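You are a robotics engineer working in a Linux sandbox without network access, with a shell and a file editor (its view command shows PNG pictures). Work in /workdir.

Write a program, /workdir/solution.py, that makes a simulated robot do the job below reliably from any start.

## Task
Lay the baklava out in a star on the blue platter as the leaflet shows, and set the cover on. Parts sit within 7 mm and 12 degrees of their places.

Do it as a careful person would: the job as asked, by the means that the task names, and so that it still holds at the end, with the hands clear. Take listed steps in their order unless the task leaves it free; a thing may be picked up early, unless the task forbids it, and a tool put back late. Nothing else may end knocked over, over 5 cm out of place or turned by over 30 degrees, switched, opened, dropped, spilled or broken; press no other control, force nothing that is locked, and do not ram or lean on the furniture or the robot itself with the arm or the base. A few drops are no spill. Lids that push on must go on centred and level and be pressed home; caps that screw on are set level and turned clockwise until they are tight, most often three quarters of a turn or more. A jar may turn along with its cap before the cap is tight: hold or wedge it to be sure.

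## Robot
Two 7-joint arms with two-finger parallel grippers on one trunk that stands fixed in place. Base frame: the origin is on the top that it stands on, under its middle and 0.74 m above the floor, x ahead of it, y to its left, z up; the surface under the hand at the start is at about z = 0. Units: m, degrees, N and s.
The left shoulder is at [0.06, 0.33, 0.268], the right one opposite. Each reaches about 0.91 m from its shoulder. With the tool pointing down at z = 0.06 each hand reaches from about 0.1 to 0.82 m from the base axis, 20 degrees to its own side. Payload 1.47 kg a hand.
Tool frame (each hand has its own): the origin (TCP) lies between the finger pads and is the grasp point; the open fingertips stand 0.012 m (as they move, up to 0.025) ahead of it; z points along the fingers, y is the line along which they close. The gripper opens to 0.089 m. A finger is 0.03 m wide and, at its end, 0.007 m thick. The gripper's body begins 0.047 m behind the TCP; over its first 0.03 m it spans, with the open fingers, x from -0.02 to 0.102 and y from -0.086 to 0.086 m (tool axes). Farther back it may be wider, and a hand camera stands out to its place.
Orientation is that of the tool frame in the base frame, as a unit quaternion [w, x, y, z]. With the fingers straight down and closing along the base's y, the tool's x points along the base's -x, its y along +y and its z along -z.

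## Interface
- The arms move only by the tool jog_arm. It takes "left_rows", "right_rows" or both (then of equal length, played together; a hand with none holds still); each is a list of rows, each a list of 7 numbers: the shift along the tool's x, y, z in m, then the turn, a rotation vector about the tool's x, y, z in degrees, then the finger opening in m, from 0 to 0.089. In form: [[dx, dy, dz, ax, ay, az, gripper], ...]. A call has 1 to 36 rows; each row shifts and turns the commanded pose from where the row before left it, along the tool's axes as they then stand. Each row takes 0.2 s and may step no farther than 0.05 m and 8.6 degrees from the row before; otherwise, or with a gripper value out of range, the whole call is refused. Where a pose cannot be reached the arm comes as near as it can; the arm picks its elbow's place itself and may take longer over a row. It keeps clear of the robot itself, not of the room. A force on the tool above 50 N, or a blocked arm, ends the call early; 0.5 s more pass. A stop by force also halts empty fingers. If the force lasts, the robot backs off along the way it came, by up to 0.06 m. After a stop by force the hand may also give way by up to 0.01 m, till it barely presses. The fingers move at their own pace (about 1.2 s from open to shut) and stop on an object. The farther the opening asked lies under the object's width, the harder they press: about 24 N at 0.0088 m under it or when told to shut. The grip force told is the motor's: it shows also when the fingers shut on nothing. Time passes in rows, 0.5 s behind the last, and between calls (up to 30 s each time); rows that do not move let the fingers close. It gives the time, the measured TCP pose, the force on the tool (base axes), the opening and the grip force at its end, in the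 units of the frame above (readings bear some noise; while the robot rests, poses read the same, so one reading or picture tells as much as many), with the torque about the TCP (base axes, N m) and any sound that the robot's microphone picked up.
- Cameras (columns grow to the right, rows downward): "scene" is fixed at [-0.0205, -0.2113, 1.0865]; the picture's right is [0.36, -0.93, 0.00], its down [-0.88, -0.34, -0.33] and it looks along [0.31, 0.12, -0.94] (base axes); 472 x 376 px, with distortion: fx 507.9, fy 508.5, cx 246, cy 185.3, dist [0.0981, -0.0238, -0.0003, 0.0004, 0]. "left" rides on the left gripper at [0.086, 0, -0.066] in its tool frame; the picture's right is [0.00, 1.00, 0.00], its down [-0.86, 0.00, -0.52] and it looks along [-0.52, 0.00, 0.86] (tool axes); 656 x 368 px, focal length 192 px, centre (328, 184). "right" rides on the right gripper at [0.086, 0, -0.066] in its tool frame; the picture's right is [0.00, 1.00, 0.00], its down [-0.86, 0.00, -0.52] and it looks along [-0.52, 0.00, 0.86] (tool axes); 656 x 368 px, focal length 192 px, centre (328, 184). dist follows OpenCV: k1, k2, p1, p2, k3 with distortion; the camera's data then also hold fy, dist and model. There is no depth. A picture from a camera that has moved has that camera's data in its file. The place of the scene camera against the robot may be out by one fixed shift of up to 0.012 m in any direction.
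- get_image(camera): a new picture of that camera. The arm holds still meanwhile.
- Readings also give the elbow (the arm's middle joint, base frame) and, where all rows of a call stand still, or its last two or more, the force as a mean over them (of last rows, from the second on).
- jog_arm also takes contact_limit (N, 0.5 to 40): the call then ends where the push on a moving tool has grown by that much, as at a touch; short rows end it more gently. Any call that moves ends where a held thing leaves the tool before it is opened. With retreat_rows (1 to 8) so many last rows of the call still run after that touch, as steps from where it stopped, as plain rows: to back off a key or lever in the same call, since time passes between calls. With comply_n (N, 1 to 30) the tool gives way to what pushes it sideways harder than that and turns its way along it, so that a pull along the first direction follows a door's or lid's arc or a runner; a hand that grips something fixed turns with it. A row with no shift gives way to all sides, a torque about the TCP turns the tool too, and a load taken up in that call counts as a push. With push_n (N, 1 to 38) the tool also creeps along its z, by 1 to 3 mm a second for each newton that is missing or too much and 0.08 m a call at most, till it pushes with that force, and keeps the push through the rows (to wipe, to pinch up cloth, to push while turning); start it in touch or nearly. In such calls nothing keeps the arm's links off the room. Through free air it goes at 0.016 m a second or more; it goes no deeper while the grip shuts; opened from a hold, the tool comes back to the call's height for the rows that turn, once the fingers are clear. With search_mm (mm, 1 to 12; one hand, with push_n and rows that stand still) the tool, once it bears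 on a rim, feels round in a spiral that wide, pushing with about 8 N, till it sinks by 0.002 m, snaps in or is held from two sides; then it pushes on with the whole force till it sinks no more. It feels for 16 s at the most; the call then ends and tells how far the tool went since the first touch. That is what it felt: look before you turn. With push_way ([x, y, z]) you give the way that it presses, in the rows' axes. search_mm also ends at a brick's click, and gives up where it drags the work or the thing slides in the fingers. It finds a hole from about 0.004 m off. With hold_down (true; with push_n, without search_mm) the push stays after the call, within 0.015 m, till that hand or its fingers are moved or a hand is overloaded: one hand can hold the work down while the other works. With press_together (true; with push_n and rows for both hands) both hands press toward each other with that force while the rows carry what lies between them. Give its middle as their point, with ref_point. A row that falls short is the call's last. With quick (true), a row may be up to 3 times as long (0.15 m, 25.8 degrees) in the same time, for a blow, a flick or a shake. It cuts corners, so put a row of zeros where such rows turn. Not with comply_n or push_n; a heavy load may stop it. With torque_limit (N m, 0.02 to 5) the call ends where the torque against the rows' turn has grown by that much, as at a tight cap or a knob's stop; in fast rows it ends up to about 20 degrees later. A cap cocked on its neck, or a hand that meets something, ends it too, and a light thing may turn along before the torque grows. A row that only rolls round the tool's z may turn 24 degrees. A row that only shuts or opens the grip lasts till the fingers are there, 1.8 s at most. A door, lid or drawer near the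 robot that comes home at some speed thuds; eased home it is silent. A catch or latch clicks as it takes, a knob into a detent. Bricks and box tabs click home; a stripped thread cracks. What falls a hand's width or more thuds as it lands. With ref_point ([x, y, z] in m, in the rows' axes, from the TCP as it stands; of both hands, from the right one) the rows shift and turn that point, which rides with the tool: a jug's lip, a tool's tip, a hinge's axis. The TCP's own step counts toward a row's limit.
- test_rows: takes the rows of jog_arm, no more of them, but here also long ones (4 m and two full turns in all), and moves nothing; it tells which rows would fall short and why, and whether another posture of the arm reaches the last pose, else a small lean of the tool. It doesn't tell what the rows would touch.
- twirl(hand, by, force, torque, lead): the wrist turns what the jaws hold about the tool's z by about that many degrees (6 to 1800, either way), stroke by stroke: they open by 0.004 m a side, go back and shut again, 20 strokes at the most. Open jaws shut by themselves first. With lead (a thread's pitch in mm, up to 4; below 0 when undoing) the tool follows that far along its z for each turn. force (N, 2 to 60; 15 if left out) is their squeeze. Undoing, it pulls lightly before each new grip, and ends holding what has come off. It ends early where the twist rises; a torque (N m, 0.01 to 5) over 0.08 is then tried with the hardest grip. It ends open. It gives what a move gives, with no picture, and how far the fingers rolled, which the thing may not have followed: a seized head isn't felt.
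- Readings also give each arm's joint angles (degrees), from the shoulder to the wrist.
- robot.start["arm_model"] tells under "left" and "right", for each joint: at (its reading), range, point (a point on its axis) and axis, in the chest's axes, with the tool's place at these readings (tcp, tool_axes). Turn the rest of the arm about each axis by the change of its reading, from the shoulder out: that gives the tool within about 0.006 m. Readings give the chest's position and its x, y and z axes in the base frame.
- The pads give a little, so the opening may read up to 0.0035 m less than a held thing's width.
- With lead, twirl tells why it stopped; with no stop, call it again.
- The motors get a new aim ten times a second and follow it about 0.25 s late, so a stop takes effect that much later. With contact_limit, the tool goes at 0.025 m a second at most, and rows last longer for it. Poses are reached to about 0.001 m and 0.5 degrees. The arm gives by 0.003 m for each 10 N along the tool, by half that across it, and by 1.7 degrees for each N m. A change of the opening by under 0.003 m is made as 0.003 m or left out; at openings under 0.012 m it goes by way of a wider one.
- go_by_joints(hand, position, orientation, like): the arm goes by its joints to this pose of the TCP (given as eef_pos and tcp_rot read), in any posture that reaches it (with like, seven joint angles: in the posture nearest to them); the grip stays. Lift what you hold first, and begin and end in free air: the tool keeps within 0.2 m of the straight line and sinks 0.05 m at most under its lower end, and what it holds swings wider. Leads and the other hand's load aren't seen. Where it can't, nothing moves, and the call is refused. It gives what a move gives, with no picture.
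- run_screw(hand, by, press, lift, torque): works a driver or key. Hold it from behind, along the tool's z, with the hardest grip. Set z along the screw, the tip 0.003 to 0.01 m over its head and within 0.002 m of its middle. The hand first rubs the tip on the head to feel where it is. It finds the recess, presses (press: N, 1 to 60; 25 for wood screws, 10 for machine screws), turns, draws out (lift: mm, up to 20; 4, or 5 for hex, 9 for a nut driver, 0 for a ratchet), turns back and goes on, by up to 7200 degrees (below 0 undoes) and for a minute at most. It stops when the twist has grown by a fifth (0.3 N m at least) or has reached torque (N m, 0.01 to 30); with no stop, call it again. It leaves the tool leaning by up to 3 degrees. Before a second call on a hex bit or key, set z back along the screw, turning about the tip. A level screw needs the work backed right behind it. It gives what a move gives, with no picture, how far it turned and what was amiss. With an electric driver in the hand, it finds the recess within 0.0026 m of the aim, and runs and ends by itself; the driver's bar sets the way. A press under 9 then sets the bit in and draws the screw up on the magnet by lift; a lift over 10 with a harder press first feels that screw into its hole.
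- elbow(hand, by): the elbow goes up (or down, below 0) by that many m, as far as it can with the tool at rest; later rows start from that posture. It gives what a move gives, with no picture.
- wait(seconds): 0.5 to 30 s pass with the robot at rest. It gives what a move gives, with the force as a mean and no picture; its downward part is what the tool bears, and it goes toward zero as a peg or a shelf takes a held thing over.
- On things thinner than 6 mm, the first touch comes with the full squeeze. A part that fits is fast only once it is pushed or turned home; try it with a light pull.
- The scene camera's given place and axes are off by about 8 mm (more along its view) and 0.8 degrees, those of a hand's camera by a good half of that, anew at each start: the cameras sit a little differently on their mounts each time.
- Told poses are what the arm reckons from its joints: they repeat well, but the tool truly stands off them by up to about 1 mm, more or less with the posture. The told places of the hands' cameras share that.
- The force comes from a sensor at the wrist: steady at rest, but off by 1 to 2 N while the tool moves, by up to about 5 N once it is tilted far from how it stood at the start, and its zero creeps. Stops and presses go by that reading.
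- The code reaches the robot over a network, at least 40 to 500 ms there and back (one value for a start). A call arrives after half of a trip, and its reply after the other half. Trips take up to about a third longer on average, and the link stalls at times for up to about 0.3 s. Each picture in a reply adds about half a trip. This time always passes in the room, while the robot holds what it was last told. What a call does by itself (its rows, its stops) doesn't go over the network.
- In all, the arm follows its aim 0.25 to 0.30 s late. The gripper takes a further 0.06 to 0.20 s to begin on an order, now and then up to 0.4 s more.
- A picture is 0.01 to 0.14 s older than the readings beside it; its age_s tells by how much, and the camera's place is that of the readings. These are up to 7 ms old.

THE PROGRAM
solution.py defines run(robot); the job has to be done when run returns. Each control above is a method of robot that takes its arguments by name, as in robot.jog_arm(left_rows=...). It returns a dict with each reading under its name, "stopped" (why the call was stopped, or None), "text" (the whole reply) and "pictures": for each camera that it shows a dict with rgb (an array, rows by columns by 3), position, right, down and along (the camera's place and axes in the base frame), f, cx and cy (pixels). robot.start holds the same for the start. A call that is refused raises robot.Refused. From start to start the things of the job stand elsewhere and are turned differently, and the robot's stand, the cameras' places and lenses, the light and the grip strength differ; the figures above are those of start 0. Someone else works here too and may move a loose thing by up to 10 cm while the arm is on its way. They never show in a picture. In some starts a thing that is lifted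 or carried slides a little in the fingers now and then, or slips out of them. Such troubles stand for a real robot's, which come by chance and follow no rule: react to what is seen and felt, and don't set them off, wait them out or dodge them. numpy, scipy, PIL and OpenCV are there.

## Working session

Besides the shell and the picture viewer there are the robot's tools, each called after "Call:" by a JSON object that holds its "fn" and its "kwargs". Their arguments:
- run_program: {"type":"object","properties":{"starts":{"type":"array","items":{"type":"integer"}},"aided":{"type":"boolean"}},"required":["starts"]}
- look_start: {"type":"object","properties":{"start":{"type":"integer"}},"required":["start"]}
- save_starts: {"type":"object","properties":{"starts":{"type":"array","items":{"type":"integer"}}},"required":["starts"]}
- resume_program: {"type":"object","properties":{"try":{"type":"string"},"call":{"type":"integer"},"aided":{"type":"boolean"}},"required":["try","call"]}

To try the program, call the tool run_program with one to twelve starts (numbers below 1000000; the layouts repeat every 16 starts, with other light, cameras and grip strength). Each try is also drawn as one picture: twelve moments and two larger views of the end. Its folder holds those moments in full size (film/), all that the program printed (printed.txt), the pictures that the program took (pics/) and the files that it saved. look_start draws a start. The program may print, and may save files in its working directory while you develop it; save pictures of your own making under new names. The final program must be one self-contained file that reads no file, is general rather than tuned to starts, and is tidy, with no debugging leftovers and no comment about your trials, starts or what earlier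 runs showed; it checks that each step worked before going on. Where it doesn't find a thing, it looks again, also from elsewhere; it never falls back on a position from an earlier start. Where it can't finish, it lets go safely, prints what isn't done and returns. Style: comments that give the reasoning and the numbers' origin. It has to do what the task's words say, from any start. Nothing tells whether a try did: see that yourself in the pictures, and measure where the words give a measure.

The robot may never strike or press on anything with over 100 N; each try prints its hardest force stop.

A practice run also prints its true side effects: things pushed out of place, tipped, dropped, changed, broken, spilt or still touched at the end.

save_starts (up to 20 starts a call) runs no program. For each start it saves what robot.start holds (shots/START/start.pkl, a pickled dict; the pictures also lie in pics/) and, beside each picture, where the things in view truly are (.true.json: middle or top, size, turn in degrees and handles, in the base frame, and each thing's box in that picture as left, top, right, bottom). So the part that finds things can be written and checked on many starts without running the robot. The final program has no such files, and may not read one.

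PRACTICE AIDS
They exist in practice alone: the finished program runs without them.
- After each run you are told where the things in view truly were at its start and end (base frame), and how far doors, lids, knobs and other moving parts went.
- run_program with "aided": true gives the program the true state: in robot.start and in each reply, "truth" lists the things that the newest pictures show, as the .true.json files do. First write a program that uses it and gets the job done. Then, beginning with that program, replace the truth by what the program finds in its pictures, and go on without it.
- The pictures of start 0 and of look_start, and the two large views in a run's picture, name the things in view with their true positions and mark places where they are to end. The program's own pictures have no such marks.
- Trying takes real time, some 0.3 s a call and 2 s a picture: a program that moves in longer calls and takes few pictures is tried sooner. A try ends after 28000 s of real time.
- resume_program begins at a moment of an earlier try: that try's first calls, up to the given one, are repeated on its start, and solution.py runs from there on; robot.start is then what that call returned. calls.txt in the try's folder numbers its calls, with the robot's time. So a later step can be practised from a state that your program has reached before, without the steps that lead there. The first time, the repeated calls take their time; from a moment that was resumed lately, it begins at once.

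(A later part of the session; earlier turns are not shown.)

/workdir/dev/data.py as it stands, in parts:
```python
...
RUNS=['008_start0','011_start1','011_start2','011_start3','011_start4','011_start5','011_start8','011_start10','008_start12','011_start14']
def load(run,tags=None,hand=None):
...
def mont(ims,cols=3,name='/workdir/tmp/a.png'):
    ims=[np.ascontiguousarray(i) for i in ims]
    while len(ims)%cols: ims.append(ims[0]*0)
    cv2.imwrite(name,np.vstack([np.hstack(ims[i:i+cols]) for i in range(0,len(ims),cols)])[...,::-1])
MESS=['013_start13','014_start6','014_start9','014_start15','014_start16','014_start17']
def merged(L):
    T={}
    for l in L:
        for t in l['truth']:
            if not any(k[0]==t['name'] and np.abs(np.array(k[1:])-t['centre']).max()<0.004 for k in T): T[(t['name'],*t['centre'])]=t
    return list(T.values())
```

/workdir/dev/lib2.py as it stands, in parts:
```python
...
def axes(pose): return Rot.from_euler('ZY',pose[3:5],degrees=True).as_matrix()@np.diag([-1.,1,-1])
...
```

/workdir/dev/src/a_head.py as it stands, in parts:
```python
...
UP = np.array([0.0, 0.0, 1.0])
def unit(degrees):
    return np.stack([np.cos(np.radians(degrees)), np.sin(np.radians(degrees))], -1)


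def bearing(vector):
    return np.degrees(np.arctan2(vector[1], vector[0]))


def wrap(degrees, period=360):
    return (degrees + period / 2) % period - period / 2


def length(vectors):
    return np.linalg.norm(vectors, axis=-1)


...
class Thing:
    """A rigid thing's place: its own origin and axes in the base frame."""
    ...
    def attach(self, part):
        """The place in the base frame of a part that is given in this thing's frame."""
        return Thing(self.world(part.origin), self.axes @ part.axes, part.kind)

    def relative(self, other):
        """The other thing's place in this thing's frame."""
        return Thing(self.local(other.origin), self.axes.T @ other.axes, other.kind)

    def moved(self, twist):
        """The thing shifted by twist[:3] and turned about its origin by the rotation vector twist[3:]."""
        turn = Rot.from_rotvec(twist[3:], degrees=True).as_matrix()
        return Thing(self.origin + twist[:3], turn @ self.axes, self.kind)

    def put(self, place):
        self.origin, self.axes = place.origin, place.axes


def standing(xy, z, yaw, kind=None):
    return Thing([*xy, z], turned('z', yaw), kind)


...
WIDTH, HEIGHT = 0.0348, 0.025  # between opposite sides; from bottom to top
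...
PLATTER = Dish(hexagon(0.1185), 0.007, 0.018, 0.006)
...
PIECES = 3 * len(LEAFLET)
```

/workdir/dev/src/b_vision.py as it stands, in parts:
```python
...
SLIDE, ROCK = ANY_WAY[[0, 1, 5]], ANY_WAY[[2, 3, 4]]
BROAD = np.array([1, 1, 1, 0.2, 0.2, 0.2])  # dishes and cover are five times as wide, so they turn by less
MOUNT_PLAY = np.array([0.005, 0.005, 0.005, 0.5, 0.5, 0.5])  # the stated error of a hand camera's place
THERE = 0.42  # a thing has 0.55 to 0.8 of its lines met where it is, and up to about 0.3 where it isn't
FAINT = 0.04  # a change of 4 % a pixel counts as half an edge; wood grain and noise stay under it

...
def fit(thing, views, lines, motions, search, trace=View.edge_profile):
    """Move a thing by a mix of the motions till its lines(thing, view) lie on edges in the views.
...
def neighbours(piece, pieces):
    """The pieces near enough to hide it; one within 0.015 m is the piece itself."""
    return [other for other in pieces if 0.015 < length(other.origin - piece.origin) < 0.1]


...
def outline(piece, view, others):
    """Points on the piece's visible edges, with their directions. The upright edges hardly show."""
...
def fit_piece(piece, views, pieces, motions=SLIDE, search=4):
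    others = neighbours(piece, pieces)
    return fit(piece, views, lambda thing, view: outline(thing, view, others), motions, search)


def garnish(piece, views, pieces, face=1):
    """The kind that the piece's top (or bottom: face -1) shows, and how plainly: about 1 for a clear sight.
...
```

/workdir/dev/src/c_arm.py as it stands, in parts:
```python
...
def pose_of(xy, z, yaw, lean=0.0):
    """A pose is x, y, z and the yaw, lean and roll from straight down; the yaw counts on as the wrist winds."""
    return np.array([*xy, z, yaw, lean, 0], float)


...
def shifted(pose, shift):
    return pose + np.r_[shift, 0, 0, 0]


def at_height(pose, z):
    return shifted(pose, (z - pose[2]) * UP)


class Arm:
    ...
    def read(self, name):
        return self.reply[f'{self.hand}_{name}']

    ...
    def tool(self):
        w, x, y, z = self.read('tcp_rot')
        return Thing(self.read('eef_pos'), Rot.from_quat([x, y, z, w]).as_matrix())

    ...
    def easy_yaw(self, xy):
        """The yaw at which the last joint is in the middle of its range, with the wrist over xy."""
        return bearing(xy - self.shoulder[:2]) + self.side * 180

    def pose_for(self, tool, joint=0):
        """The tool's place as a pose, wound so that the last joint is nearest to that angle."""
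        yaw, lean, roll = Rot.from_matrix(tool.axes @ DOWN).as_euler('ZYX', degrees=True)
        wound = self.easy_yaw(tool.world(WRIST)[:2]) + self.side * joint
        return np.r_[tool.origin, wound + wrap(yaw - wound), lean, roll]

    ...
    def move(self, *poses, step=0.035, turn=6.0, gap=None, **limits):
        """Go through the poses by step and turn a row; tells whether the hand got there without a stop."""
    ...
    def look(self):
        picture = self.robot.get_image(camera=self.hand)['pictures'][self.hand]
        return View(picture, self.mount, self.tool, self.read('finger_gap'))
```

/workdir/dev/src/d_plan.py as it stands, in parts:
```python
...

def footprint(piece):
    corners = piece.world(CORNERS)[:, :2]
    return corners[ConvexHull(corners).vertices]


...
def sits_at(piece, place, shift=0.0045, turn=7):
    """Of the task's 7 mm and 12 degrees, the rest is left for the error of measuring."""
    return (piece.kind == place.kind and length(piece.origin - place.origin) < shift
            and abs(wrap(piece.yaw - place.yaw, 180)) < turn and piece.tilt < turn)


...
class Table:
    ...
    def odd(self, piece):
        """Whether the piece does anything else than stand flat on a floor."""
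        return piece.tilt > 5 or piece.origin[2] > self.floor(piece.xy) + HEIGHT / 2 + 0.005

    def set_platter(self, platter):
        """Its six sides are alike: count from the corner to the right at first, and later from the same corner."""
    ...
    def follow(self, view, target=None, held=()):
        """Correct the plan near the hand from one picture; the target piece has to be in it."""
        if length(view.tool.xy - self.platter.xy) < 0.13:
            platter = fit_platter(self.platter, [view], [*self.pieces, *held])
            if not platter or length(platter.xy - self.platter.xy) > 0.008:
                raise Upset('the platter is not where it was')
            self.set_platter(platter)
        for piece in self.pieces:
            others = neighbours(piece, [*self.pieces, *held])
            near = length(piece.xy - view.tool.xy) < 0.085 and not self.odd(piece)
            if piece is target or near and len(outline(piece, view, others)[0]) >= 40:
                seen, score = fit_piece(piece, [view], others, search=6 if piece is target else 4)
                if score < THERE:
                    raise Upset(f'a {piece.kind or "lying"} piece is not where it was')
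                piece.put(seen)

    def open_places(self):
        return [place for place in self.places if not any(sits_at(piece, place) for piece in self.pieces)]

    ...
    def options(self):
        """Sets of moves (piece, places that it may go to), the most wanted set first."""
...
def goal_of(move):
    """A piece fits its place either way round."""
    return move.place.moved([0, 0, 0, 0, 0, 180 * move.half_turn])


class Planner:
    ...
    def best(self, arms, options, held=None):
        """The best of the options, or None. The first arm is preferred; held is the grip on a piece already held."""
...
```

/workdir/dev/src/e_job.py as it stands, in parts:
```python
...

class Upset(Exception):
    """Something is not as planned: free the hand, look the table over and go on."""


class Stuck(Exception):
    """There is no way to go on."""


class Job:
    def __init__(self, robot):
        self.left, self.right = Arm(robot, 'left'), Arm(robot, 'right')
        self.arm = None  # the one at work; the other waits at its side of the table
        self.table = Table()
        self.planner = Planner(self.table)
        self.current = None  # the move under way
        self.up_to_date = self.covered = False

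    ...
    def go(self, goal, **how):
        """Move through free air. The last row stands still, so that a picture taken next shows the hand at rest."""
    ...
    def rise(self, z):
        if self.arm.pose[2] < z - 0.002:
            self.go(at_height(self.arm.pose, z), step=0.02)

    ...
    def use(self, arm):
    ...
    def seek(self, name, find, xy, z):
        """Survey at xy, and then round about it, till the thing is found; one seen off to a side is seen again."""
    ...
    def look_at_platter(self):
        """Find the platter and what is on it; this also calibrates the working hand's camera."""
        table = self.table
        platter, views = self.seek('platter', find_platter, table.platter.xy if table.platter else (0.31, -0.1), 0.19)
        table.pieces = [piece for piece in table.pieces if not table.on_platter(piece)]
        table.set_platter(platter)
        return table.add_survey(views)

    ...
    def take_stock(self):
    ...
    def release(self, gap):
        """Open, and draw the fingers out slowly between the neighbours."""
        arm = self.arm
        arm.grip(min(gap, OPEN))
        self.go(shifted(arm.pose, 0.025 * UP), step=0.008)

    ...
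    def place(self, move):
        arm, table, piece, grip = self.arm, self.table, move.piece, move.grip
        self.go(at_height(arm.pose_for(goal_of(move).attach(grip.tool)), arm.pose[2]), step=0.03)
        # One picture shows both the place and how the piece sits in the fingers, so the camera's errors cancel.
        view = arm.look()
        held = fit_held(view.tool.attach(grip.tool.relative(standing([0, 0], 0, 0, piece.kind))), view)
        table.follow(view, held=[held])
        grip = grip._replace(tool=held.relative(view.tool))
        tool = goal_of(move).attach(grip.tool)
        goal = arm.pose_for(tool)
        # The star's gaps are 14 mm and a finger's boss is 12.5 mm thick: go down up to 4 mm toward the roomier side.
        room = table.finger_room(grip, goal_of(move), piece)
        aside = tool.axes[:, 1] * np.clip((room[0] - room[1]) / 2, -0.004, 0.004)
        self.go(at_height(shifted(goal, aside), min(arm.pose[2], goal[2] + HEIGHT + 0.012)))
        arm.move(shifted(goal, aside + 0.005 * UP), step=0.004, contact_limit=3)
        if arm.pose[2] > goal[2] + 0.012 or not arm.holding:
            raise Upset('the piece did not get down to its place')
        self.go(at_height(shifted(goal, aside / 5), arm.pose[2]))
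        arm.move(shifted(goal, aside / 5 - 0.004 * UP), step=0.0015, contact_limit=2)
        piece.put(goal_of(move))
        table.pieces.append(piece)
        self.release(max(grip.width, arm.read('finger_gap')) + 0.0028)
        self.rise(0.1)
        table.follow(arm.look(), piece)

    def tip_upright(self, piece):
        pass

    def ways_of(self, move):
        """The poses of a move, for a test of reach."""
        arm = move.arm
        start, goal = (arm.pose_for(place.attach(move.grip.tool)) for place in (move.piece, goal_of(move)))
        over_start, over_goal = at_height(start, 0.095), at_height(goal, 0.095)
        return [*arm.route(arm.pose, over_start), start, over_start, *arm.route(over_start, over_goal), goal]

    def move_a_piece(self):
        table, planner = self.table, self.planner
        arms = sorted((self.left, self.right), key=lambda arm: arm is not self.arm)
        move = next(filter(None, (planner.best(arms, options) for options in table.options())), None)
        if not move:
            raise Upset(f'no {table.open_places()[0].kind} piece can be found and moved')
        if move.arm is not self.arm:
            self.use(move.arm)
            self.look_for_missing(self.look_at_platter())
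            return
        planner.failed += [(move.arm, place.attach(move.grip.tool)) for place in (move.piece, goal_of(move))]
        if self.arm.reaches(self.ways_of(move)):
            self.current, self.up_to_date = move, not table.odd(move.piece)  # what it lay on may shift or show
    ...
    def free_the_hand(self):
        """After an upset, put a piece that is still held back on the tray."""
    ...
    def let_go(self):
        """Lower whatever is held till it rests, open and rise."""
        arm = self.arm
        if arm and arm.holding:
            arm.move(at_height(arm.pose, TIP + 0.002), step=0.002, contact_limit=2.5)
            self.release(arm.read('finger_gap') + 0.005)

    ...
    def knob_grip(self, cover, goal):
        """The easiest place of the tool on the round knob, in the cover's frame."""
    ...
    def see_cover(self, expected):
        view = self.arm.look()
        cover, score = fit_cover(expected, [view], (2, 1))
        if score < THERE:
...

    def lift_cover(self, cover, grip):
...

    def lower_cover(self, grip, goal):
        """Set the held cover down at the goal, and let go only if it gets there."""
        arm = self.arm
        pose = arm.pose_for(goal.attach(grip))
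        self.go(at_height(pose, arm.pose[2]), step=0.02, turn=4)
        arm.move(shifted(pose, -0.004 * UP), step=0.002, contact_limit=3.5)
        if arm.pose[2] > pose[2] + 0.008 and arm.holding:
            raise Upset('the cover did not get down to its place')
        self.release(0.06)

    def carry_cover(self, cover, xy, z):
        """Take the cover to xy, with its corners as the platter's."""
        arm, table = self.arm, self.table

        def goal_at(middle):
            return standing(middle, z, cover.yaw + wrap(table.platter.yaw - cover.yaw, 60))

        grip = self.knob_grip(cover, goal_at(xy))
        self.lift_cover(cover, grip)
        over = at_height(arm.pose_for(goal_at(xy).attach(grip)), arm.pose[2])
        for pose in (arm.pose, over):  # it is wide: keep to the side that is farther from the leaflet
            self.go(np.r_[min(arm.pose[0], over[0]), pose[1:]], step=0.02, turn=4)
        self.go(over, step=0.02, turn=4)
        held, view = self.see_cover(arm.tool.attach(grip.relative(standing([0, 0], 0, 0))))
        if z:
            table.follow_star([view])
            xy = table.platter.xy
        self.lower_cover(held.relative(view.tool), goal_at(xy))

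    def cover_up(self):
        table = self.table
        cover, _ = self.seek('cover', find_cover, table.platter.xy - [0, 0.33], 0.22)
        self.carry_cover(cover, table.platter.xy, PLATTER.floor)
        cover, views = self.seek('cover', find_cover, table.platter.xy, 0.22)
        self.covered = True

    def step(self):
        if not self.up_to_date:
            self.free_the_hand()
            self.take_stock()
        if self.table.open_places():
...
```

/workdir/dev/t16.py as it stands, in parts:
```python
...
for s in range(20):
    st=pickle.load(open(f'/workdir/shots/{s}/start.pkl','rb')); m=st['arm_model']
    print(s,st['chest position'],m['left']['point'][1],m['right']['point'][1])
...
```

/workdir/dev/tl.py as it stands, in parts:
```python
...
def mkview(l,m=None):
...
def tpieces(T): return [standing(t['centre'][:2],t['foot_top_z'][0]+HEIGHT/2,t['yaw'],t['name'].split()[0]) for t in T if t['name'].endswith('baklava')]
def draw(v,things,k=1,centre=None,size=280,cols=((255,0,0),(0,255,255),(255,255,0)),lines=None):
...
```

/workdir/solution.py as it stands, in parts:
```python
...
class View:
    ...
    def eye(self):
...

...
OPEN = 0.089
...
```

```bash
    def step(self):
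        if not self.up_to_date:
            self.free_the_hand()
            self.take_stock()
        if self.table.open_places():
            self.move_a_piece()
            return
        self.use(self.right)  # the cover is to the right of the platter
        self.look_at_platter()
        if self.table.open_places():
            raise Upset('the star is not as on the leaflet')
        self.cover_up()


def run(robot):
    job = Job(robot)
    try:
        for _ in range(4 * PIECES):
            try:
                job.step()
            except (Upset, robot.Refused) as upset:
                print(f'Looking again: {upset}.')
                job.up_to_date = False
            if job.covered:
                print('The star is laid out and the cover is on.')
                return
        raise Stuck('too many attempts failed')
    except Stuck as why:
        print(why)
E
cat > t17.py <<'E'
from tl import *
rng=np.random.default_rng(0); R={}
for r in RUNS+MESS:
    for l in load(r,['over','low','placed']):
        v=mkview(l); T=[t for t in l['truth'] if not t.get('tilt')]; P=tpieces(T)
        H=[p for p in P if p.origin[2]>0.033 and length(p.xy-v.tool.xy)<0.03] if l['tag']=='over' else []
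        for p in H:
            ax=v.tool.axes; M=np.kron(np.eye(2),ax.T)*np.diag(ANY_WAY)[:,None]
            g=p.moved(np.array([rng.uniform(-2,2),rng.uniform(-1,1),rng.uniform(-8,1),0,rng.uniform(-1,1),0])@M)
            g,s=fit_piece(g,[v],(),M[[0,2,4]]*[[1.5],[2],[1]],7); g,s=fit_piece(g,[v],(),M[[0,1,2,4,5]],0)
            g2,s2=fit_piece(standing(g.xy,g.origin[2],g.yaw,g.kind),[v],(),ANY_WAY[[0,1,2,5]],2)
            R.setdefault(('held',p.kind),[]).append([*((g.origin-p.origin)@ax*1e3),g.tilt,wrap(g.yaw-p.yaw),s])
            R.setdefault(('heldlevel',p.kind),[]).append([*((g2.origin-p.origin)@ax*1e3),wrap(g2.yaw-p.yaw),s2-s])
        for p in P:
            if p in H or length(p.xy-v.tool.xy)>0.085: continue
            O=neighbours(p,P); n=len(outline(p,v,O)[0]); tg=length(p.xy-v.tool.xy)<0.02 and l['tag']!='over'
            if n<40 and not tg: continue
            g,s=fit_piece(p.moved(rng.uniform(-2,2,3)@SLIDE),[v],O,search=6 if tg else 4)
            q=p.moved([*rng.uniform(0.012,0.05)*unit(rng.uniform(0,360)),0,0,0,0]); _,s2=fit_piece(q,[v],O,search=6 if tg else 4)
            if any(length(o.xy-q.xy)<0.03 for o in O): s2=0
            R.setdefault((l['tag'],str(tg)),[]).append([length(g.xy-p.xy)*1e3,abs(wrap(g.yaw-p.yaw)),n,s,s2])
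for k,a in sorted(R.items()): print(k,len(a),*np.percentile(a,[0,5,95,100],axis=0).T.round(2))
E
python t17.py
```

```text
('held', 'chocolate') 42 [-13.78 -13.21   1.87   7.47] [-1.32 -1.19  0.72  1.54] [-8.56 -2.22  9.07  9.48] [0.32 1.18 4.92 7.81] [-1.92 -1.68  2.43  2.72] [0.56 0.6  0.78 0.82]
('held', 'pistachio') 61 [-9.81 -0.89  4.97  7.54] [-2.07 -1.05  1.25  1.89] [-18.23  -6.82   0.44   5.11] [ 0.02  0.17  4.29 10.4 ] [-4.01 -1.11  1.35  3.35] [0.49 0.57 0.7  0.74]
('held', 'walnut') 37 [-13.87 -12.41   1.6   10.17] [-1.28 -0.95  1.05  1.26] [-6.91 -1.78  8.19  9.65] [ 0.21  0.59 11.59 13.29] [-2.1  -1.85  2.6   2.86] [0.52 0.56 0.74 0.79]
('heldlevel', 'chocolate') 42 [-14.86 -14.1    2.14   7.5 ] [-1.76 -1.26  2.38  2.96] [-8.53 -1.46  8.82  9.51] [-2.26 -1.64  1.26  1.43] [-0.26 -0.24 -0.03 -0.  ]
('heldlevel', 'pistachio') 61 [-9.11 -0.5   4.74  7.84] [-2.16 -1.4   1.34  2.52] [-16.61  -7.35   0.11   2.73] [-4.22 -2.09  1.34  2.43] [-0.2  -0.1   0.03  0.03]
('heldlevel', 'walnut') 37 [-13.98 -13.08   1.71   8.  ] [-1.79 -1.34  2.38  2.51] [-7.28 -1.21  8.01  9.24] [-3.46 -2.53  0.82  1.27] [-0.21 -0.16 -0.    0.02]
('low', 'False') 83 [0.06 0.28 2.03 2.67] [0.   0.04 1.58 2.69] [ 40.  40.  98. 100.] [0.51 0.59 0.82 0.85] [0.   0.04 0.43 0.64]
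('low', 'True') 43 [0.13 0.24 1.58 1.69] [0.01 0.05 1.37 1.65] [36. 50. 90. 90.] [0.65 0.67 0.81 0.83] [0.   0.01 0.44 0.53]
('over', 'False') 257 [0.07 0.26 2.4  5.11] [0.   0.03 1.45 2.67] [ 40.   43.8 100.  100. ] [0.36 0.62 0.84 0.89] [0.   0.   0.43 0.52]
('placed', 'False') 203 [0.07 0.21 2.13 5.48] [0.   0.06 1.35 2.99] [ 40.  40. 100. 100.] [0.65 0.71 0.87 0.93] [0.   0.   0.4  0.53]
('placed', 'True') 111 [0.08 0.19 1.54 2.36] [0.   0.03 1.01 1.36] [40. 50. 90. 90.] [0.66 0.74 0.89 0.92] [0.   0.   0.44 0.69]
```

```bash
cd /workdir/dev; cat > t18.py <<'E'
from tl import *
rng=np.random.default_rng(0); R={}; ims=[]
for r in RUNS+MESS:
    for l in load(r,['over']):
        v=mkview(l); T=[t for t in l['truth'] if not t.get('tilt')]; P=tpieces(T)
        for p in [p for p in P if p.origin[2]>0.033 and length(p.xy-v.tool.xy)<0.03]:
            ax=v.tool.axes; M=np.kron(np.eye(2),ax.T)*np.diag(ANY_WAY)[:,None]
            g0=p.moved(np.array([rng.uniform(-1.5,1.5),rng.uniform(-1,1),rng.uniform(-8,1),0,0,0])@M)
            g,s=fit_piece(g0,[v],(),M[[0,2,4]]*[[1.5],[2],[1]],7); g,s=fit_piece(g,[v],(),M[[0,1,2,4,5]],0)
            g2,s2=fit_piece(g0,[v],(),M[[2]],16); g2,s2=fit_piece(g2,[v],(),M[[0,1,2,5]],1)
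            R.setdefault((p.kind),[]).append([*((g2.origin-p.origin)@ax*1e3),wrap(g2.yaw-p.yaw),s2,s2-s])
            if length(g.xy-p.xy)>0.006 and rng.random()<0.6: ims.append(draw(v,[[p],[g]],3,p.origin,380))
for k,a in sorted(R.items()): print(k,len(a),*np.percentile(a,[0,5,95,100],axis=0).T.round(2))
mont(ims[:10],5)
E
python t18.py
```

```text
chocolate 42 [-1.67 -1.27  1.16  1.87] [-1.31 -1.05  0.89  1.65] [-2.33 -1.2   0.53  1.12] [-2.39 -1.51  1.2   2.42] [0.47 0.51 0.62 0.68] [-0.27 -0.24  0.02  0.09]
pistachio 61 [-1.42 -1.02  2.03  2.32] [-1.62 -1.22  0.97  1.83] [-4.51 -3.55  0.46  0.83] [-2.36 -1.69  1.44  1.68] [0.5  0.53 0.68 0.7 ] [-0.12 -0.08  0.04  0.11]
walnut 37 [-2.26 -1.29  1.47  1.76] [-1.19 -0.99  0.82  0.93] [-15.22  -4.41   0.75   0.81] [-2.52 -2.42  0.54  1.5 ] [0.38 0.45 0.67 0.68] [-0.36 -0.17 -0.01  0.04]
```

View /workdir/tmp/a.png

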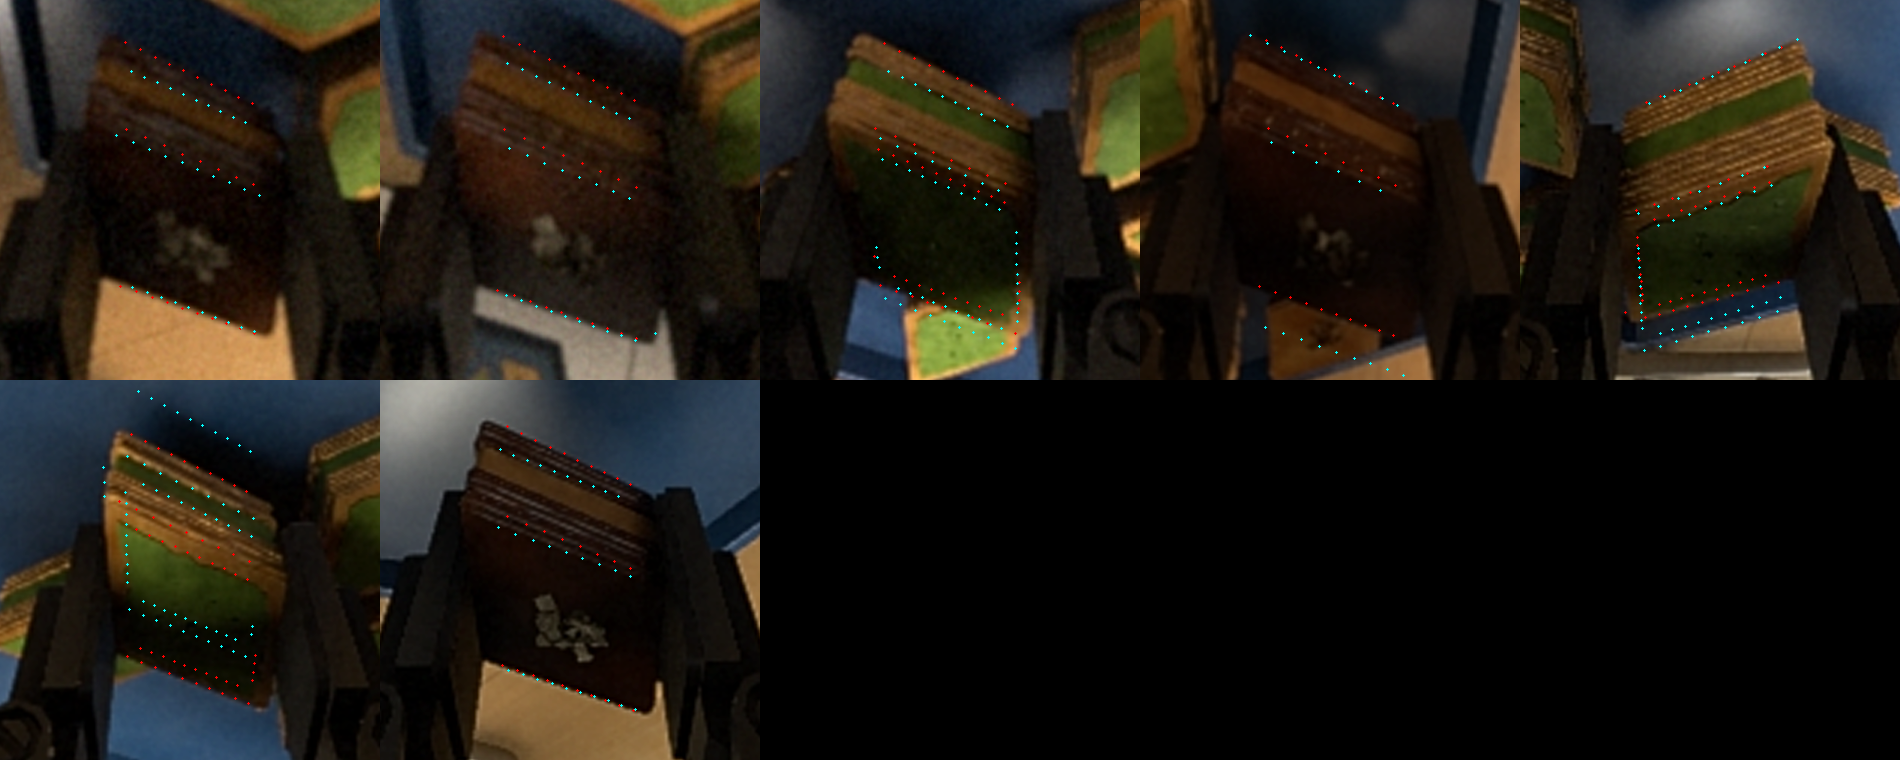

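```bash
cd /workdir/dev; python - <<'E'
s=open('src/d_plan.py').read()
s=s.replace('''                if score < THERE:
                    raise Upset(f'a {piece.kind or "lying"} piece is not where it was')
                piece.put(seen)
''','''                # One moved along a side still meets half of its lines; a neighbour may just be in the hand's shadow.
                if score > (THERE if self.odd(piece) else PLAINLY):
                    piece.put(seen)
                elif piece is target or score < 0.33:
                    raise Upset(f'a {piece.kind or "lying"} piece is not where it was')

    def follow_star(self, views):
        """Likewise through the cover, whose bars hide the platter's rim: the star is fitted as one thing."""
        def lines(platter, view):
            pieces = [platter.attach(self.platter.relative(piece)) for piece in self.pieces]
            return np.hstack([outline(piece, view, neighbours(piece, pieces)) for piece in pieces])

        platter, score = fit(self.platter, views, lines, SLIDE * BROAD, 5)
        if score < THERE:
            raise Upset('the star is not where it was')
        self.set_platter(platter)

    def star_intact(self, views):
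        """Whether, seen through the glass, each piece is still within the task's measure of its place."""
        self.follow_star(views)
        fits = [fit_piece(piece, views, self.pieces) for piece in self.pieces]
        return all(any(score > 0.33 and sits_at(piece, place, 0.006, 10) for piece, score in fits)
                   for place in self.places)
''')
s=s.replace('''def footprint(piece):''','''class Upset(Exception):
    """Something is not as planned: free the hand, look the table over and go on."""


class Stuck(Exception):
    """There is no way to go on."""


def footprint(piece):''')
open('src/d_plan.py','w').write(s)

s=open('src/b_vision.py').read()
s=s.replace("THERE = 0.42  # a thing has 0.55 to 0.8 of its lines met where it is, and up to about 0.3 where it isn't\n","THERE, PLAINLY = 0.42, 0.56  # a thing has 0.6 to 0.8 of its lines met where it is, and about 0.3 where it isn't\n")
open('src/b_vision.py','w').write(s)

s=open('src/a_head.py').read()
s=s.replace('''    def moved(self, twist):''','''    def carried(self, grip):
        """The place of what this tool holds, given the tool's place in that thing's frame."""
        return self.attach(grip.relative(Thing([0, 0, 0], np.eye(3))))

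    def moved(self, twist):''')
open('src/a_head.py','w').write(s)

s=open('src/e_job.py').read()
a=s.index('class Upset'); b=s.index('class Job'); s=s[:a]+s[b:]
a=s.index('        # One picture shows both'); b=s.index('        tool = goal_of(move).attach(grip.tool)\n        goal =')
s=s[:a]+'''        held = arm.tool.carried(grip.tool)
        table.follow(arm.look(), held=[held, held.moved([0, 0, -0.008, 0, 0, 0])])  # it may have slid down
'''+s[b:]
a=s.index('        arm.move(shifted(goal, aside + 0.005'); b=s.index('        arm.move(shifted(goal, aside / 5 - 0.004')
s=s[:a]+'''        touched = not arm.move(shifted(goal, aside + 0.005 * UP), step=0.003, contact_limit=2.5)
        if arm.pose[2] > goal[2] + 0.01 or not arm.holding:
            raise Upset('the piece did not get down to its place')
        self.go(at_height(shifted(goal, aside / 5), arm.pose[2] + 0.003 * touched))
'''+s[b:]
s=s.replace('''    def tip_upright(self, piece):
        pass
''','''    def tip_upright(self, piece):
        """Tip a piece that lies on its side back on its bottom, with one fingertip."""
        arm = self.arm
        views = []
        for face in (1, -1):  # only the garnish tells top from bottom, so look at both
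            yaw = bearing(-face * piece.axes[:, 2]) - arm.easy_yaw(piece.xy)
            self.go(pose_of(piece.xy, 0.085, arm.easy_yaw(piece.xy) + np.clip(wrap(yaw), -155, 155)), gap=OPEN)
            views.append(arm.look())
        face = max((1, -1), key=lambda face: garnish(piece, views, self.table.pieces, face)[1])
        push = -face * piece.axes[:, 2]
        # A pad presses the garnished face 5 mm under its upper edge and follows that point's arc round the far lower
        # edge, to 55 degrees; the piece falls by itself from 36 degrees on.
        gap, height = HEIGHT + 0.02, WIDTH - 0.005
        edge = piece.origin + push * HEIGHT / 2 - UP * WIDTH / 2
        yaw = arm.easy_yaw(piece.xy) + wrap(bearing(push) + 90 - arm.easy_yaw(piece.xy), 180)
        arc = [np.r_[edge + push * (height * sin - HEIGHT * cos + gap / 2) + UP * (height * cos + HEIGHT * sin + TIP),
                     yaw, 0, 0] for cos, sin in unit(np.arange(0, 56, 11))]
        self.go(shifted(arc[0], 0.015 * UP - 0.008 * push), gap=gap)
        if not (arm.move(shifted(arc[0], -0.008 * push), step=0.0015, contact_limit=2.5)
                and arm.move(*arc, step=0.003, contact_limit=4)):
            raise Upset('the lying piece could not be tipped')
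''')
a=s.index('    def lower_cover'); 
s=s[:a]+'''    def lower_cover(self, grip, goal):
        """Set the held cover down at the goal, and let go only if it gets there: the platter's rim is 11 mm high."""
        arm = self.arm
        pose = arm.pose_for(goal.attach(grip))
        over = at_height(pose, arm.pose[2])
        for corner in (arm.pose, over):  # it is wide: cross the table along the line that is farther from the leaflet
            self.go(np.r_[min(arm.pose[0], over[0]), corner[1:]], step=0.02, turn=4)
        self.go(over, step=0.02)
        if goal.origin[2] > 0:  # it has 4 mm of play in the rim, so measure it against the star in one picture
            held, view = self.see_cover(arm.tool.carried(grip))
            place = self.table.platter.relative(goal)
            self.table.follow_star([view])
            pose = arm.pose_for(self.table.platter.attach(place).attach(held.relative(view.tool)))
            self.go(at_height(pose, arm.pose[2]))
        arm.move(shifted(pose, -0.004 * UP), step=0.0015, contact_limit=3)
        if arm.pose[2] > pose[2] + 0.005 and arm.holding:
            raise Upset('the cover did not get down to its place')
        self.release(0.06)

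    def carry_cover(self, cover, goal, home):
        """Take the cover to the goal by the least turn; if that fails, set it down at home."""
        def aligned(place):
            return place.moved([0, 0, 0, 0, 0, 60 * round((cover.yaw - place.yaw) / 60)])

        grip = self.knob_grip(cover, aligned(goal))
        self.planner.failed.append((self.arm, cover.attach(grip)))
        try:
            self.lift_cover(cover, grip)
            self.lower_cover(grip, aligned(goal))
        except Upset as upset:
            print(f'Looking again: {upset}.')
            if self.arm.holding:
                self.rise(0.14)
                self.lower_cover(grip, aligned(home))

    def cover_up(self):
        """Set the cover on. If it doesn't sit right, or the star is harmed, take it off for another try."""
        table = self.table
        cover, _ = self.seek('cover', find_cover, table.platter.xy - [0, 0.33], 0.22)
        home, goal = standing(cover.xy, 0, cover.yaw), table.platter.moved([0, 0, PLATTER.floor, 0, 0, 0])
        for _ in range(4):
            self.carry_cover(cover, goal, home)
            cover, views = self.seek('cover', find_cover, self.arm.pose[:2], 0.22)
            if length(cover.xy - table.platter.xy) > 0.22:
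                return
            # With one side on the rim, its middle would be 5.5 mm higher and it would tilt by 3 degrees.
            if cover.origin[2] < PLATTER.floor + 0.004 and cover.tilt < 1.7 and table.star_intact(views):
                self.covered = True
                return
            goal = home
        raise Stuck('the cover lies askew and could not be taken off')

    def step(self):
        if not self.up_to_date:
            self.free_the_hand()
            self.take_stock()
        if self.table.open_places():
            self.move_a_piece()
            return
        self.use(self.right)  # the cover is to the right of the platter
        self.look_at_platter()
        if self.table.open_places():
            raise Upset('the star is not as on the leaflet')
        self.cover_up()

    def finish(self):
        try:
            self.let_go()
            self.rise(0.27)
        except Upset as upset:
            print(f'The hand may not be clear: {upset}.')


def run(robot):
    job = Job(robot)
    reason = 'too many attempts failed'
    for _ in range(4 * PIECES):
        try:
            job.step()
        except (Upset, robot.Refused) as upset:
            print(f'Looking again: {upset}.')
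            job.up_to_date = False
        except Stuck as stuck:
            reason = stuck
            break
        if job.covered:
            break
    job.finish()
    if job.covered:
        print('The star is laid out and the cover is on.')
    else:
        lacking = [place.kind for place in job.table.open_places()] if job.table.places else ['all pieces']
        print(f'Not done, as {reason}. Not in place: {", ".join(lacking + ["the cover"])}.')
'''
open('src/e_job.py','w').write(s)
E
cat > zlog.py <<'E'


import pickle, sys, time as _time
np.set_printoptions(precision=4, suppress=True, linewidth=170)
NOTES=[]
def note(*a): NOTES.append(f"{SPY.last['time']:.0f} "+' '.join(map(str,a)))
_print=print
def print(*a): note('PRINT',*a); _print(round(SPY.last['time']),*a)
class Spy:
    def __init__(s,r):
        s.r=r; s.start=r.start; s.Refused=r.Refused; s.log=[]; s.calls=[]; s.last=r.start; s.tag='x'; s.truth=None
    def test_rows(s,**k):
        r=s.r.test_rows(**k)
        if 'every row is in reach' not in r: note('  test:',r['text'][:250])
        return r
    def jog_arm(s,**k):
        r=s.last=s.r.jog_arm(**k); s.calls.append({a:v for a,v in r.items() if a not in ('text','pictures','truth')}); s.calls[-1]['limit']=k.get('contact_limit')
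        h='left' if 'left_rows' in k else 'right'; s.calls[-1]['hand']=h
        extra={a:v for a,v in r.items() if not a.startswith(('left_','right_','chest')) and a not in('text','truth','pictures','time','stopped') and 'allow' not in a and 'so far' not in a}
        if extra: note('  ',sys._getframe(2).f_code.co_name,r[h+'_eef_pos'],r[h+'_force'],str(extra)[:170])
        return r
    def get_image(s,camera):
        r=s.r.get_image(camera=camera); s.truth=r.get('truth')
        s.log.append(dict(tag=s.tag if s.tag!='x' else sys._getframe(2).f_code.co_name,hand=camera,mount=sys._getframe(1).f_locals['self'].mount.copy(),cam={k:v for k,v in r['pictures'][camera].items() if k!='rgb'},truth=r.get('truth'),last={k:v for k,v in s.last.items() if k not in('pictures','truth','text','arm_model')}))
        return r
def find(T,name): return [np.r_[t['centre'][:2],t['yaw'],t['foot_top_z'][0],t['tilt']] for t in T if name in t['name']]
def show(t): return f"{(t.kind or '-')[:4]}{t.origin.round(4)} {t.yaw:.1f}/{t.tilt:.1f}"
def _wrap(cls,name,before=None,after=None):
    f=getattr(cls,name)
    def g(self,*a,**k):
        if before: note(name,before(self,*a,**k))
        r=f(self,*a,**k)
        if after: note(name,'->',after(self,r,*a,**k))
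        return r
    setattr(cls,name,g)
def _errs(t): return [(round(float(length(p.xy-q.xy))*1e3,1),round(float(wrap(p.yaw-q.yaw,180)))) for q in t.places for p in t.pieces if length(p.xy-q.xy)<0.015]
_wrap(Job,'pick',lambda j,m:f"#{len(SPY.log)} {m.arm.hand} {show(m.piece)} cost {m.cost:.2f} sink {m.grip.sink:.3f} {m.arm.pose_for(m.piece.attach(m.grip.tool))[3:].round()} to {m.arm.pose_for(goal_of(m).attach(m.grip.tool)).round(3)}",lambda j,r,m:(j.arm.read('finger_gap'),j.arm.read('grip_force')))
_wrap(Job,'place',None,lambda j,r,m:(((m.piece.xy-m.place.xy)*1e3).round(1),round(float(wrap(m.piece.yaw-m.place.yaw,180)),1)))
_wrap(Table,'add_survey',None,lambda t,r,v:f"#{len(SPY.log)-3} at {v[0].tool.origin} {len(t.pieces)} odd {[show(p) for p in t.pieces if t.odd(p)]} doubtful {r} {_errs(t)}")
_wrap(Job,'seek',None,lambda j,r,*a:f"{a[0]} {show(r[0])} {(j.arm.mount*[1e3,1e3,1e3,1,1,1]).round(1)}")
_wrap(Job,'see_cover',None,lambda j,r,e:f"{show(e)} {show(r[0])}")
_wrap(Table,'follow_star',lambda t,v:show(t.platter),lambda t,r,v:show(t.platter))
_run=run
def run(robot):
    global SPY
    SPY=Spy(robot)
    try: _run(SPY)
    finally:
        _print('pics',len(SPY.log),'calls',len(SPY.calls),'cpu',round(_time.process_time()))
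        pickle.dump((SPY.log,SPY.calls),open('log.pkl','wb')); open('notes.txt','w').write('\n'.join(NOTES)+'\n')
E
cat > t19.py <<'E'
from tl import *
import time
class R: pass
for s in range(16):
    r=R(); r.start=pickle.load(open(f'/workdir/shots/{s}/start.pkl','rb')); j=Job(r); t=j.table
    run=[x for x in RUNS+MESS if x.endswith(f'start{s}')]
    if not run: continue
    T=merged(load(run[0],['calib','survey','tray0'],'left')); p=find(T,'sided')[0]; q=find(T,'tray')[0]
    t.set_platter(standing(p[:2],0,p[2])); t.tray=standing(q[:2],0,q[2]); t.pieces=tpieces(T); t0=time.time(); o=[]
    for i in range(16):
        if not t.open_places(): break
        m=next(filter(None,(j.planner.best([j.left,j.right],op) for op in t.options())),None)
        if not m: o.append('NONE'); break
        a,b=(m.arm.pose_for(x.attach(m.grip.tool)) for x in (m.piece,goal_of(m)))
        o.append(f"{m.arm.hand[0]}{m.cost:.1f}{'s'*(m.grip.sink<0.02)}{'X'*(m.place not in t.places)}({a[3]:.0f},{a[4]:.0f}>{b[3]:.0f})"); m.piece.put(goal_of(m))
    print(s,len(t.pieces),round(time.time()-t0),*o)
E
python t19.py
```

```text
0 16 2 l0.1(99,0>87) l0.2(99,0>147) l0.3(99,-10>27) l0.1(99,0>87) l0.1(99,0>147) l0.1(279,0>207) l0.1(99,0>87) l0.1(99,0>147) l0.2(279,0>207)
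1 22 1 l0.1(88,0>88) l0.2(88,0>28) l0.4(148,0>208)
2 12 2 l0.1(148,0>155) l0.1(88,0>35) l0.1(88,0>155) l0.1(88,0>95) l0.3(88,-10>35) l0.7(148,-10>215) l0.0(88,0>95) l0.1(88,0>35) l0.2(88,0>155) l0.1(88,0>95) l0.1(88,0>155) l0.1(88,0>35)
3 12 2 l0.1(84,0>81) l0.2(84,0>141) l0.3(144,-10>81) l0.2(144,-10>141) l0.8(144,-20>201) l0.9(144,-20>81) l0.0(84,0>81) l0.1(264,0>201) l0.2(84,0>141) l0.1(84,0>81) l0.1(84,0>141) l0.2(264,0>201)
4 12 2 l0.1(95,0>93) l0.1(95,0>153) l0.1(95,0>33) l0.1(95,0>93) l0.3(155,-10>213) l0.8(95,-20>33) l0.0(95,0>93) l0.1(275,0>213) l0.2(95,0>153) l0.1(95,0>93) l0.1(95,0>153) l0.2(275,0>213)Traceback (most recent call last):
  File "/workdir/dev/t19.py", line 15, in <module>
    o.append(f"{m.arm.hand[0]}{m.cost:.1f}{'s'*(m.grip.sink<0.02)}{'X'*(m.place not in t.places)}({a[3]:.0f},{a[4]:.0f}>{b[3]:.0f})"); m.piece.put(goal_of(m))
                                           ~~~^^~~~~~~~~~~~~~~~~~
TypeError: can't multiply sequence by non-int of type 'numpy.bool'
```

```bash
cd /workdir/dev; sed -i "s/'s'\*(m.grip.sink<0.02)/'s'*bool(m.grip.sink<0.02)/; s/,'left')); p=/,'left')[:6]); p=/" t19.py; python t19.py | tail -9; cat src/[a-y]*.py zlog.py > ../solution.py; ls /workdir/runs/011_start3 /workdir/runs/011_start3/film
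```

```text
5 21 170 l0.9s(149,0>213) r6.8s(-228,-30>-87) l0.0X(146,0>150) l0.0X(90,0>90) l0.0X(90,0>90) l0.0X(90,0>90) l0.0X(90,0>90) l0.0X(90,0>90) l0.0X(90,0>90) l0.0X(90,0>90) l0.0X(90,0>90) l0.0X(90,0>90) l0.0X(90,0>90) l0.0X(90,0>90) l0.0X(90,0>90) l0.0X(90,0>90)
6 12 2 l0.1(83,0>97) l0.1(83,0>37) l0.1(83,0>157) l0.2(83,0>97) l0.3(143,-10>97) l0.9(143,-20>37) l0.1(83,0>97) l0.1(263,0>217) l0.2(83,0>157) l0.1(143,0>157) l0.1(83,0>37) l0.1(83,0>157)
8 12 1 l0.1(86,0>90) l0.3(86,-10>30) l0.3(146,-10>210) l0.2(146,-10>150) l0.8(146,-20>210) l1.3(146,-20>90) l0.0(86,0>90) l0.1(86,0>150) l0.9(266,-20>210) l0.1(86,0>90) l0.1(86,0>150) l0.1(146,0>90)
9 12 2 l0.1(103,0>92) l0.1(103,0>152) l0.1(103,0>32) l0.2(103,0>92) l0.3(103,-10>32) l0.9(163,-20>32) l0.1(103,0>32) l0.1(103,0>152) l0.2(103,0>92) l0.1(103,0>92) l0.1(103,0>152) l0.2(103,0>32)
10 14 2 l0.1(150,0>113) l0.2(90,0>173) l0.3(150,-10>173) l0.3(150,-10>113) l0.9(150,-20>233) l0.1(150,0>173) l0.1(150,0>113) l0.2(270,0>-7) l0.1(270,0>233) l0.1(90,0>113) l0.2(150,0>233)
12 12 1 l0.3(95,-10>93) l0.3(155,-10>213) l0.3(155,-10>93) l0.7(155,-20>153) l1.2(95,20>153) l1.4(155,-20>93) l0.0(275,0>273) l0.1(155,0>93) l0.2(95,0>153) l0.1(95,0>93) l0.1(155,0>213) l0.2(95,0>33)
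13 12 2 l0.1(101,0>83) l0.1(101,0>143) l0.1(101,0>23) l0.2(101,-10>83) l0.3(101,-10>143) l0.9(161,-20>83) l0.1(101,0>83) l0.1(101,0>143) l0.2(161,0>83) l0.1(101,0>143) l0.1(101,0>83) l0.2(101,0>23)
14 18 13 l0.1(96,0>31) l0.1(96,0>91) l0.1(156,0>91) NONE
15 12 2 l0.1(99,0>86) l0.1(99,0>146) l0.1(99,0>26) l0.1(99,0>86) l0.3(159,-10>206) l0.7(159,-10>86) l0.1(99,0>86) l0.1(99,0>146) l0.1(279,0>206) l0.1(99,0>86) l0.1(99,0>146) l0.2(279,0>206)
/workdir/runs/011_start3:
calls.txt
film
film.png
log.pkl
pics
printed.txt
solution.py

/workdir/runs/011_start3/film:
00_0s.png
01_19s.png
02_37s.png
03_61s.png
04_80s.png
05_97s.png
06_120s.png
07_148s.png
08_175s.png
09_217s.png
10_257s.png
11_297s.png
```

Call:
{"fn": "run_program", "kwargs": {"starts": [0,5,12], "aided": true}}

```text
start 0: the program ran to its end; ended at 589 s after 341 calls; force stops 0; side effects: none; picture: runs/015_start0/film.png
truly, at the start (base frame, m): six-sided platter middle [0.302, -0.154, 0.009], turned -93.0 degrees; pistachio baklava middle [0.182, 0.23, 0.017], turned -51.0 degrees; pistachio baklava middle [0.195, 0.152, 0.017], turned -51.0 degrees; pistachio baklava middle [0.207, 0.074, 0.017], turned -51.0 degrees; pistachio baklava middle [0.249, 0.241, 0.017], turned -51.0 degrees; pistachio baklava middle [0.262, 0.163, 0.017], turned -51.0 degrees; pistachio baklava middle [0.275, 0.085, 0.017], turned -51.0 degrees; walnut baklava middle [0.316, 0.252, 0.017], turned -51.0 degrees; chocolate baklava middle [0.384, 0.263, 0.017], turned -51.0 degrees; walnut baklava middle [0.329, 0.174, 0.017], turned -51.0 degrees; chocolate baklava middle [0.396, 0.185, 0.017], turned -51.0 degrees; walnut baklava middle [0.342, 0.096, 0.017], turned -51.0 degrees; chocolate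 baklava middle [0.409, 0.107, 0.017], turned -51.0 degrees; platter cover middle [0.245, -0.49, 0.042], turned 2.0 degrees; leaflet middle [0.593, -0.096, 0.133], turned -87.0 degrees; tea tin middle [0.59, 0.295, 0.058], turned -79.0 degrees
truly, at the end (base frame, m): six-sided platter middle [0.302, -0.154, 0.009], turned -93.0 degrees; pistachio baklava middle [0.274, -0.195, 0.02], turned -123.0 degrees; pistachio baklava middle [0.279, -0.113, 0.02], turned -63.0 degrees; pistachio baklava middle [0.254, -0.149, 0.02], turned -3.0 degrees; pistachio baklava middle [0.351, -0.154, 0.02], turned -3.0 degrees; pistachio baklava middle [0.327, -0.113, 0.02], turned -122.0 degrees; pistachio baklava middle [0.326, -0.197, 0.02], turned -62.0 degrees; walnut baklava middle [0.297, -0.238, 0.02], turned -3.0 degrees; chocolate baklava middle [0.227, -0.193, 0.02], turned -63.0 degrees; walnut baklava middle [0.23, -0.109, 0.02], turned -122.0 degrees; chocolate baklava middle [0.371, -0.2, 0.02], turned -123.0 degrees; walnut baklava middle [0.378, -0.116, 0.02], turned -63.0 degrees; chocolate baklava middle [0.307, -0.07, 0.02], turned -3.0 degrees; platter cover middle [0.303, -0.155, 0.049], turned 27.0 degrees; bag of walnuts middle [0.57, 0.57, 0.095], turned -102.0 degrees; mill crank middle [0.251, 0.749, 0.022], turned -96.0 degrees
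461 Looking again: the hand was held up on its way.
588 The star is laid out and the cover is on.
pics 65 calls 264 cpu 24

start 5: the program ran to its end; ended at 855 s after 516 calls; force stops 0; side effects: none; picture: runs/015_start5/film.png
truly, at the start (base frame, m): six-sided platter middle [0.35, -0.169, 0.009], turned -87.0 degrees; pistachio baklava middle [0.23, 0.259, 0.017], turned -64.0 degrees; pistachio baklava middle [0.224, 0.18, 0.017], turned -64.0 degrees; pistachio baklava middle [0.218, 0.101, 0.017], turned -64.0 degrees; pistachio baklava middle [0.298, 0.254, 0.017], turned -64.0 degrees; pistachio baklava middle [0.292, 0.175, 0.017], turned -64.0 degrees; pistachio baklava middle [0.286, 0.096, 0.017], turned -64.0 degrees; walnut baklava middle [0.366, 0.249, 0.017], turned -64.0 degrees; chocolate baklava middle [0.433, 0.243, 0.017], turned -64.0 degrees; walnut baklava middle [0.36, 0.17, 0.017], turned -64.0 degrees; chocolate baklava middle [0.427, 0.165, 0.017], turned -64.0 degrees; walnut baklava middle [0.354, 0.091, 0.017], turned -64.0 degrees; chocolate baklava middle [0.421, 0.086, 0.017], turned -64.0 degrees; platter cover middle [0.284, -0.574, 0.042], turned -171.0 degrees; leaflet middle [0.603, -0.17, 0.133], turned -91.0 degrees; baklava tray middle [0.326, 0.172, 0.006], turned -94.0 degrees
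truly, at the end (base frame, m): six-sided platter middle [0.35, -0.169, 0.009], turned -87.0 degrees; pistachio baklava middle [0.398, -0.164, 0.02], turned -177.0 degrees; pistachio baklava middle [0.329, -0.212, 0.02], turned -116.0 degrees; pistachio baklava middle [0.371, -0.125, 0.02], turned -117.0 degrees; pistachio baklava middle [0.325, -0.128, 0.02], turned -57.0 degrees; pistachio baklava middle [0.303, -0.173, 0.02], turned 4.0 degrees; pistachio baklava middle [0.377, -0.209, 0.02], turned -57.0 degrees; walnut baklava middle [0.354, -0.254, 0.02], turned 3.0 degrees; chocolate baklava middle [0.426, -0.206, 0.02], turned -116.0 degrees; walnut baklava middle [0.275, -0.131, 0.02], turned -117.0 degrees; chocolate baklava middle [0.279, -0.215, 0.02], turned -56.0 degrees; walnut baklava middle [0.421, -0.123, 0.02], turned -57.0 degrees; chocolate baklava middle [0.345, -0.085, 0.02], turned 4.0 degrees; platter cover middle [0.351, -0.17, 0.049], turned -146.0 degrees; bag of walnuts middle [0.57, 0.57, 0.095], turned -102.0 degrees; bridge bar middle [0.405, 0.73, 0.005], turned -86.0 degrees
68 Looking again: the load slipped out of the fingers.
554 Looking again: the load slipped out of the fingers.
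668 Looking again: the fingers did not close on the sides of the piece.
855 The star is laid out and the cover is on.
pics 95 calls 401 cpu 76

start 12: the program ran to its end; ended at 681 s after 379 calls; force stops 0; side effects: none; picture: runs/015_start12/film.png
truly, at the start (base frame, m): six-sided platter middle [0.345, 0.032, 0.009], turned -87.0 degrees; pistachio baklava middle [0.173, 0.417, 0.017], turned -55.0 degrees; pistachio baklava middle [0.179, 0.339, 0.017], turned -55.0 degrees; pistachio baklava middle [0.186, 0.26, 0.017], turned -55.0 degrees; pistachio baklava middle [0.241, 0.423, 0.017], turned -55.0 degrees; pistachio baklava middle [0.247, 0.344, 0.017], turned -55.0 degrees; pistachio baklava middle [0.254, 0.265, 0.017], turned -55.0 degrees; walnut baklava middle [0.308, 0.428, 0.017], turned -55.0 degrees; chocolate baklava middle [0.376, 0.434, 0.017], turned -55.0 degrees; walnut baklava middle [0.315, 0.35, 0.017], turned -55.0 degrees; chocolate baklava middle [0.383, 0.355, 0.017], turned -55.0 degrees; walnut baklava middle [0.321, 0.271, 0.017], turned -55.0 degrees; chocolate baklava middle [0.389, 0.277, 0.017], turned -55.0 degrees; platter cover middle [0.289, -0.3, 0.042], turned 1.0 degrees; leaflet middle [0.606, 0.106, 0.133], turned -86.0 degrees; mill crank middle [0.251, 0.949, 0.022], turned -96.0 degrees
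truly, at the end (base frame, m): six-sided platter middle [0.345, 0.032, 0.009], turned -87.0 degrees; pistachio baklava middle [0.396, 0.035, 0.02], turned 3.0 degrees; pistachio baklava middle [0.325, -0.012, 0.02], turned -117.0 degrees; pistachio baklava middle [0.296, 0.03, 0.02], turned 3.0 degrees; pistachio baklava middle [0.368, 0.073, 0.02], turned -117.0 degrees; pistachio baklava middle [0.32, 0.075, 0.02], turned -57.0 degrees; pistachio baklava middle [0.37, -0.01, 0.02], turned -57.0 degrees; walnut baklava middle [0.351, -0.053, 0.02], turned 3.0 degrees; chocolate baklava middle [0.34, 0.116, 0.02], turned 3.0 degrees; walnut baklava middle [0.27, 0.071, 0.02], turned -117.0 degrees; chocolate baklava middle [0.421, -0.005, 0.02], turned -117.0 degrees; walnut baklava middle [0.417, 0.078, 0.02], turned -57.0 degrees; chocolate baklava middle [0.275, -0.012, 0.02], turned -57.0 degrees; platter cover middle [0.346, 0.031, 0.049], turned -27.0 degrees; tea tin middle [0.59, 0.495, 0.058], turned -79.0 degrees; leaflet middle [0.606, 0.106, 0.133], turned -86.0 degrees
60 Looking again: the hand was held up on its way.
178 Looking again: a finger met something on its way down.
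681 The star is laid out and the cover is on.
pics 73 calls 291 cpu 28
```

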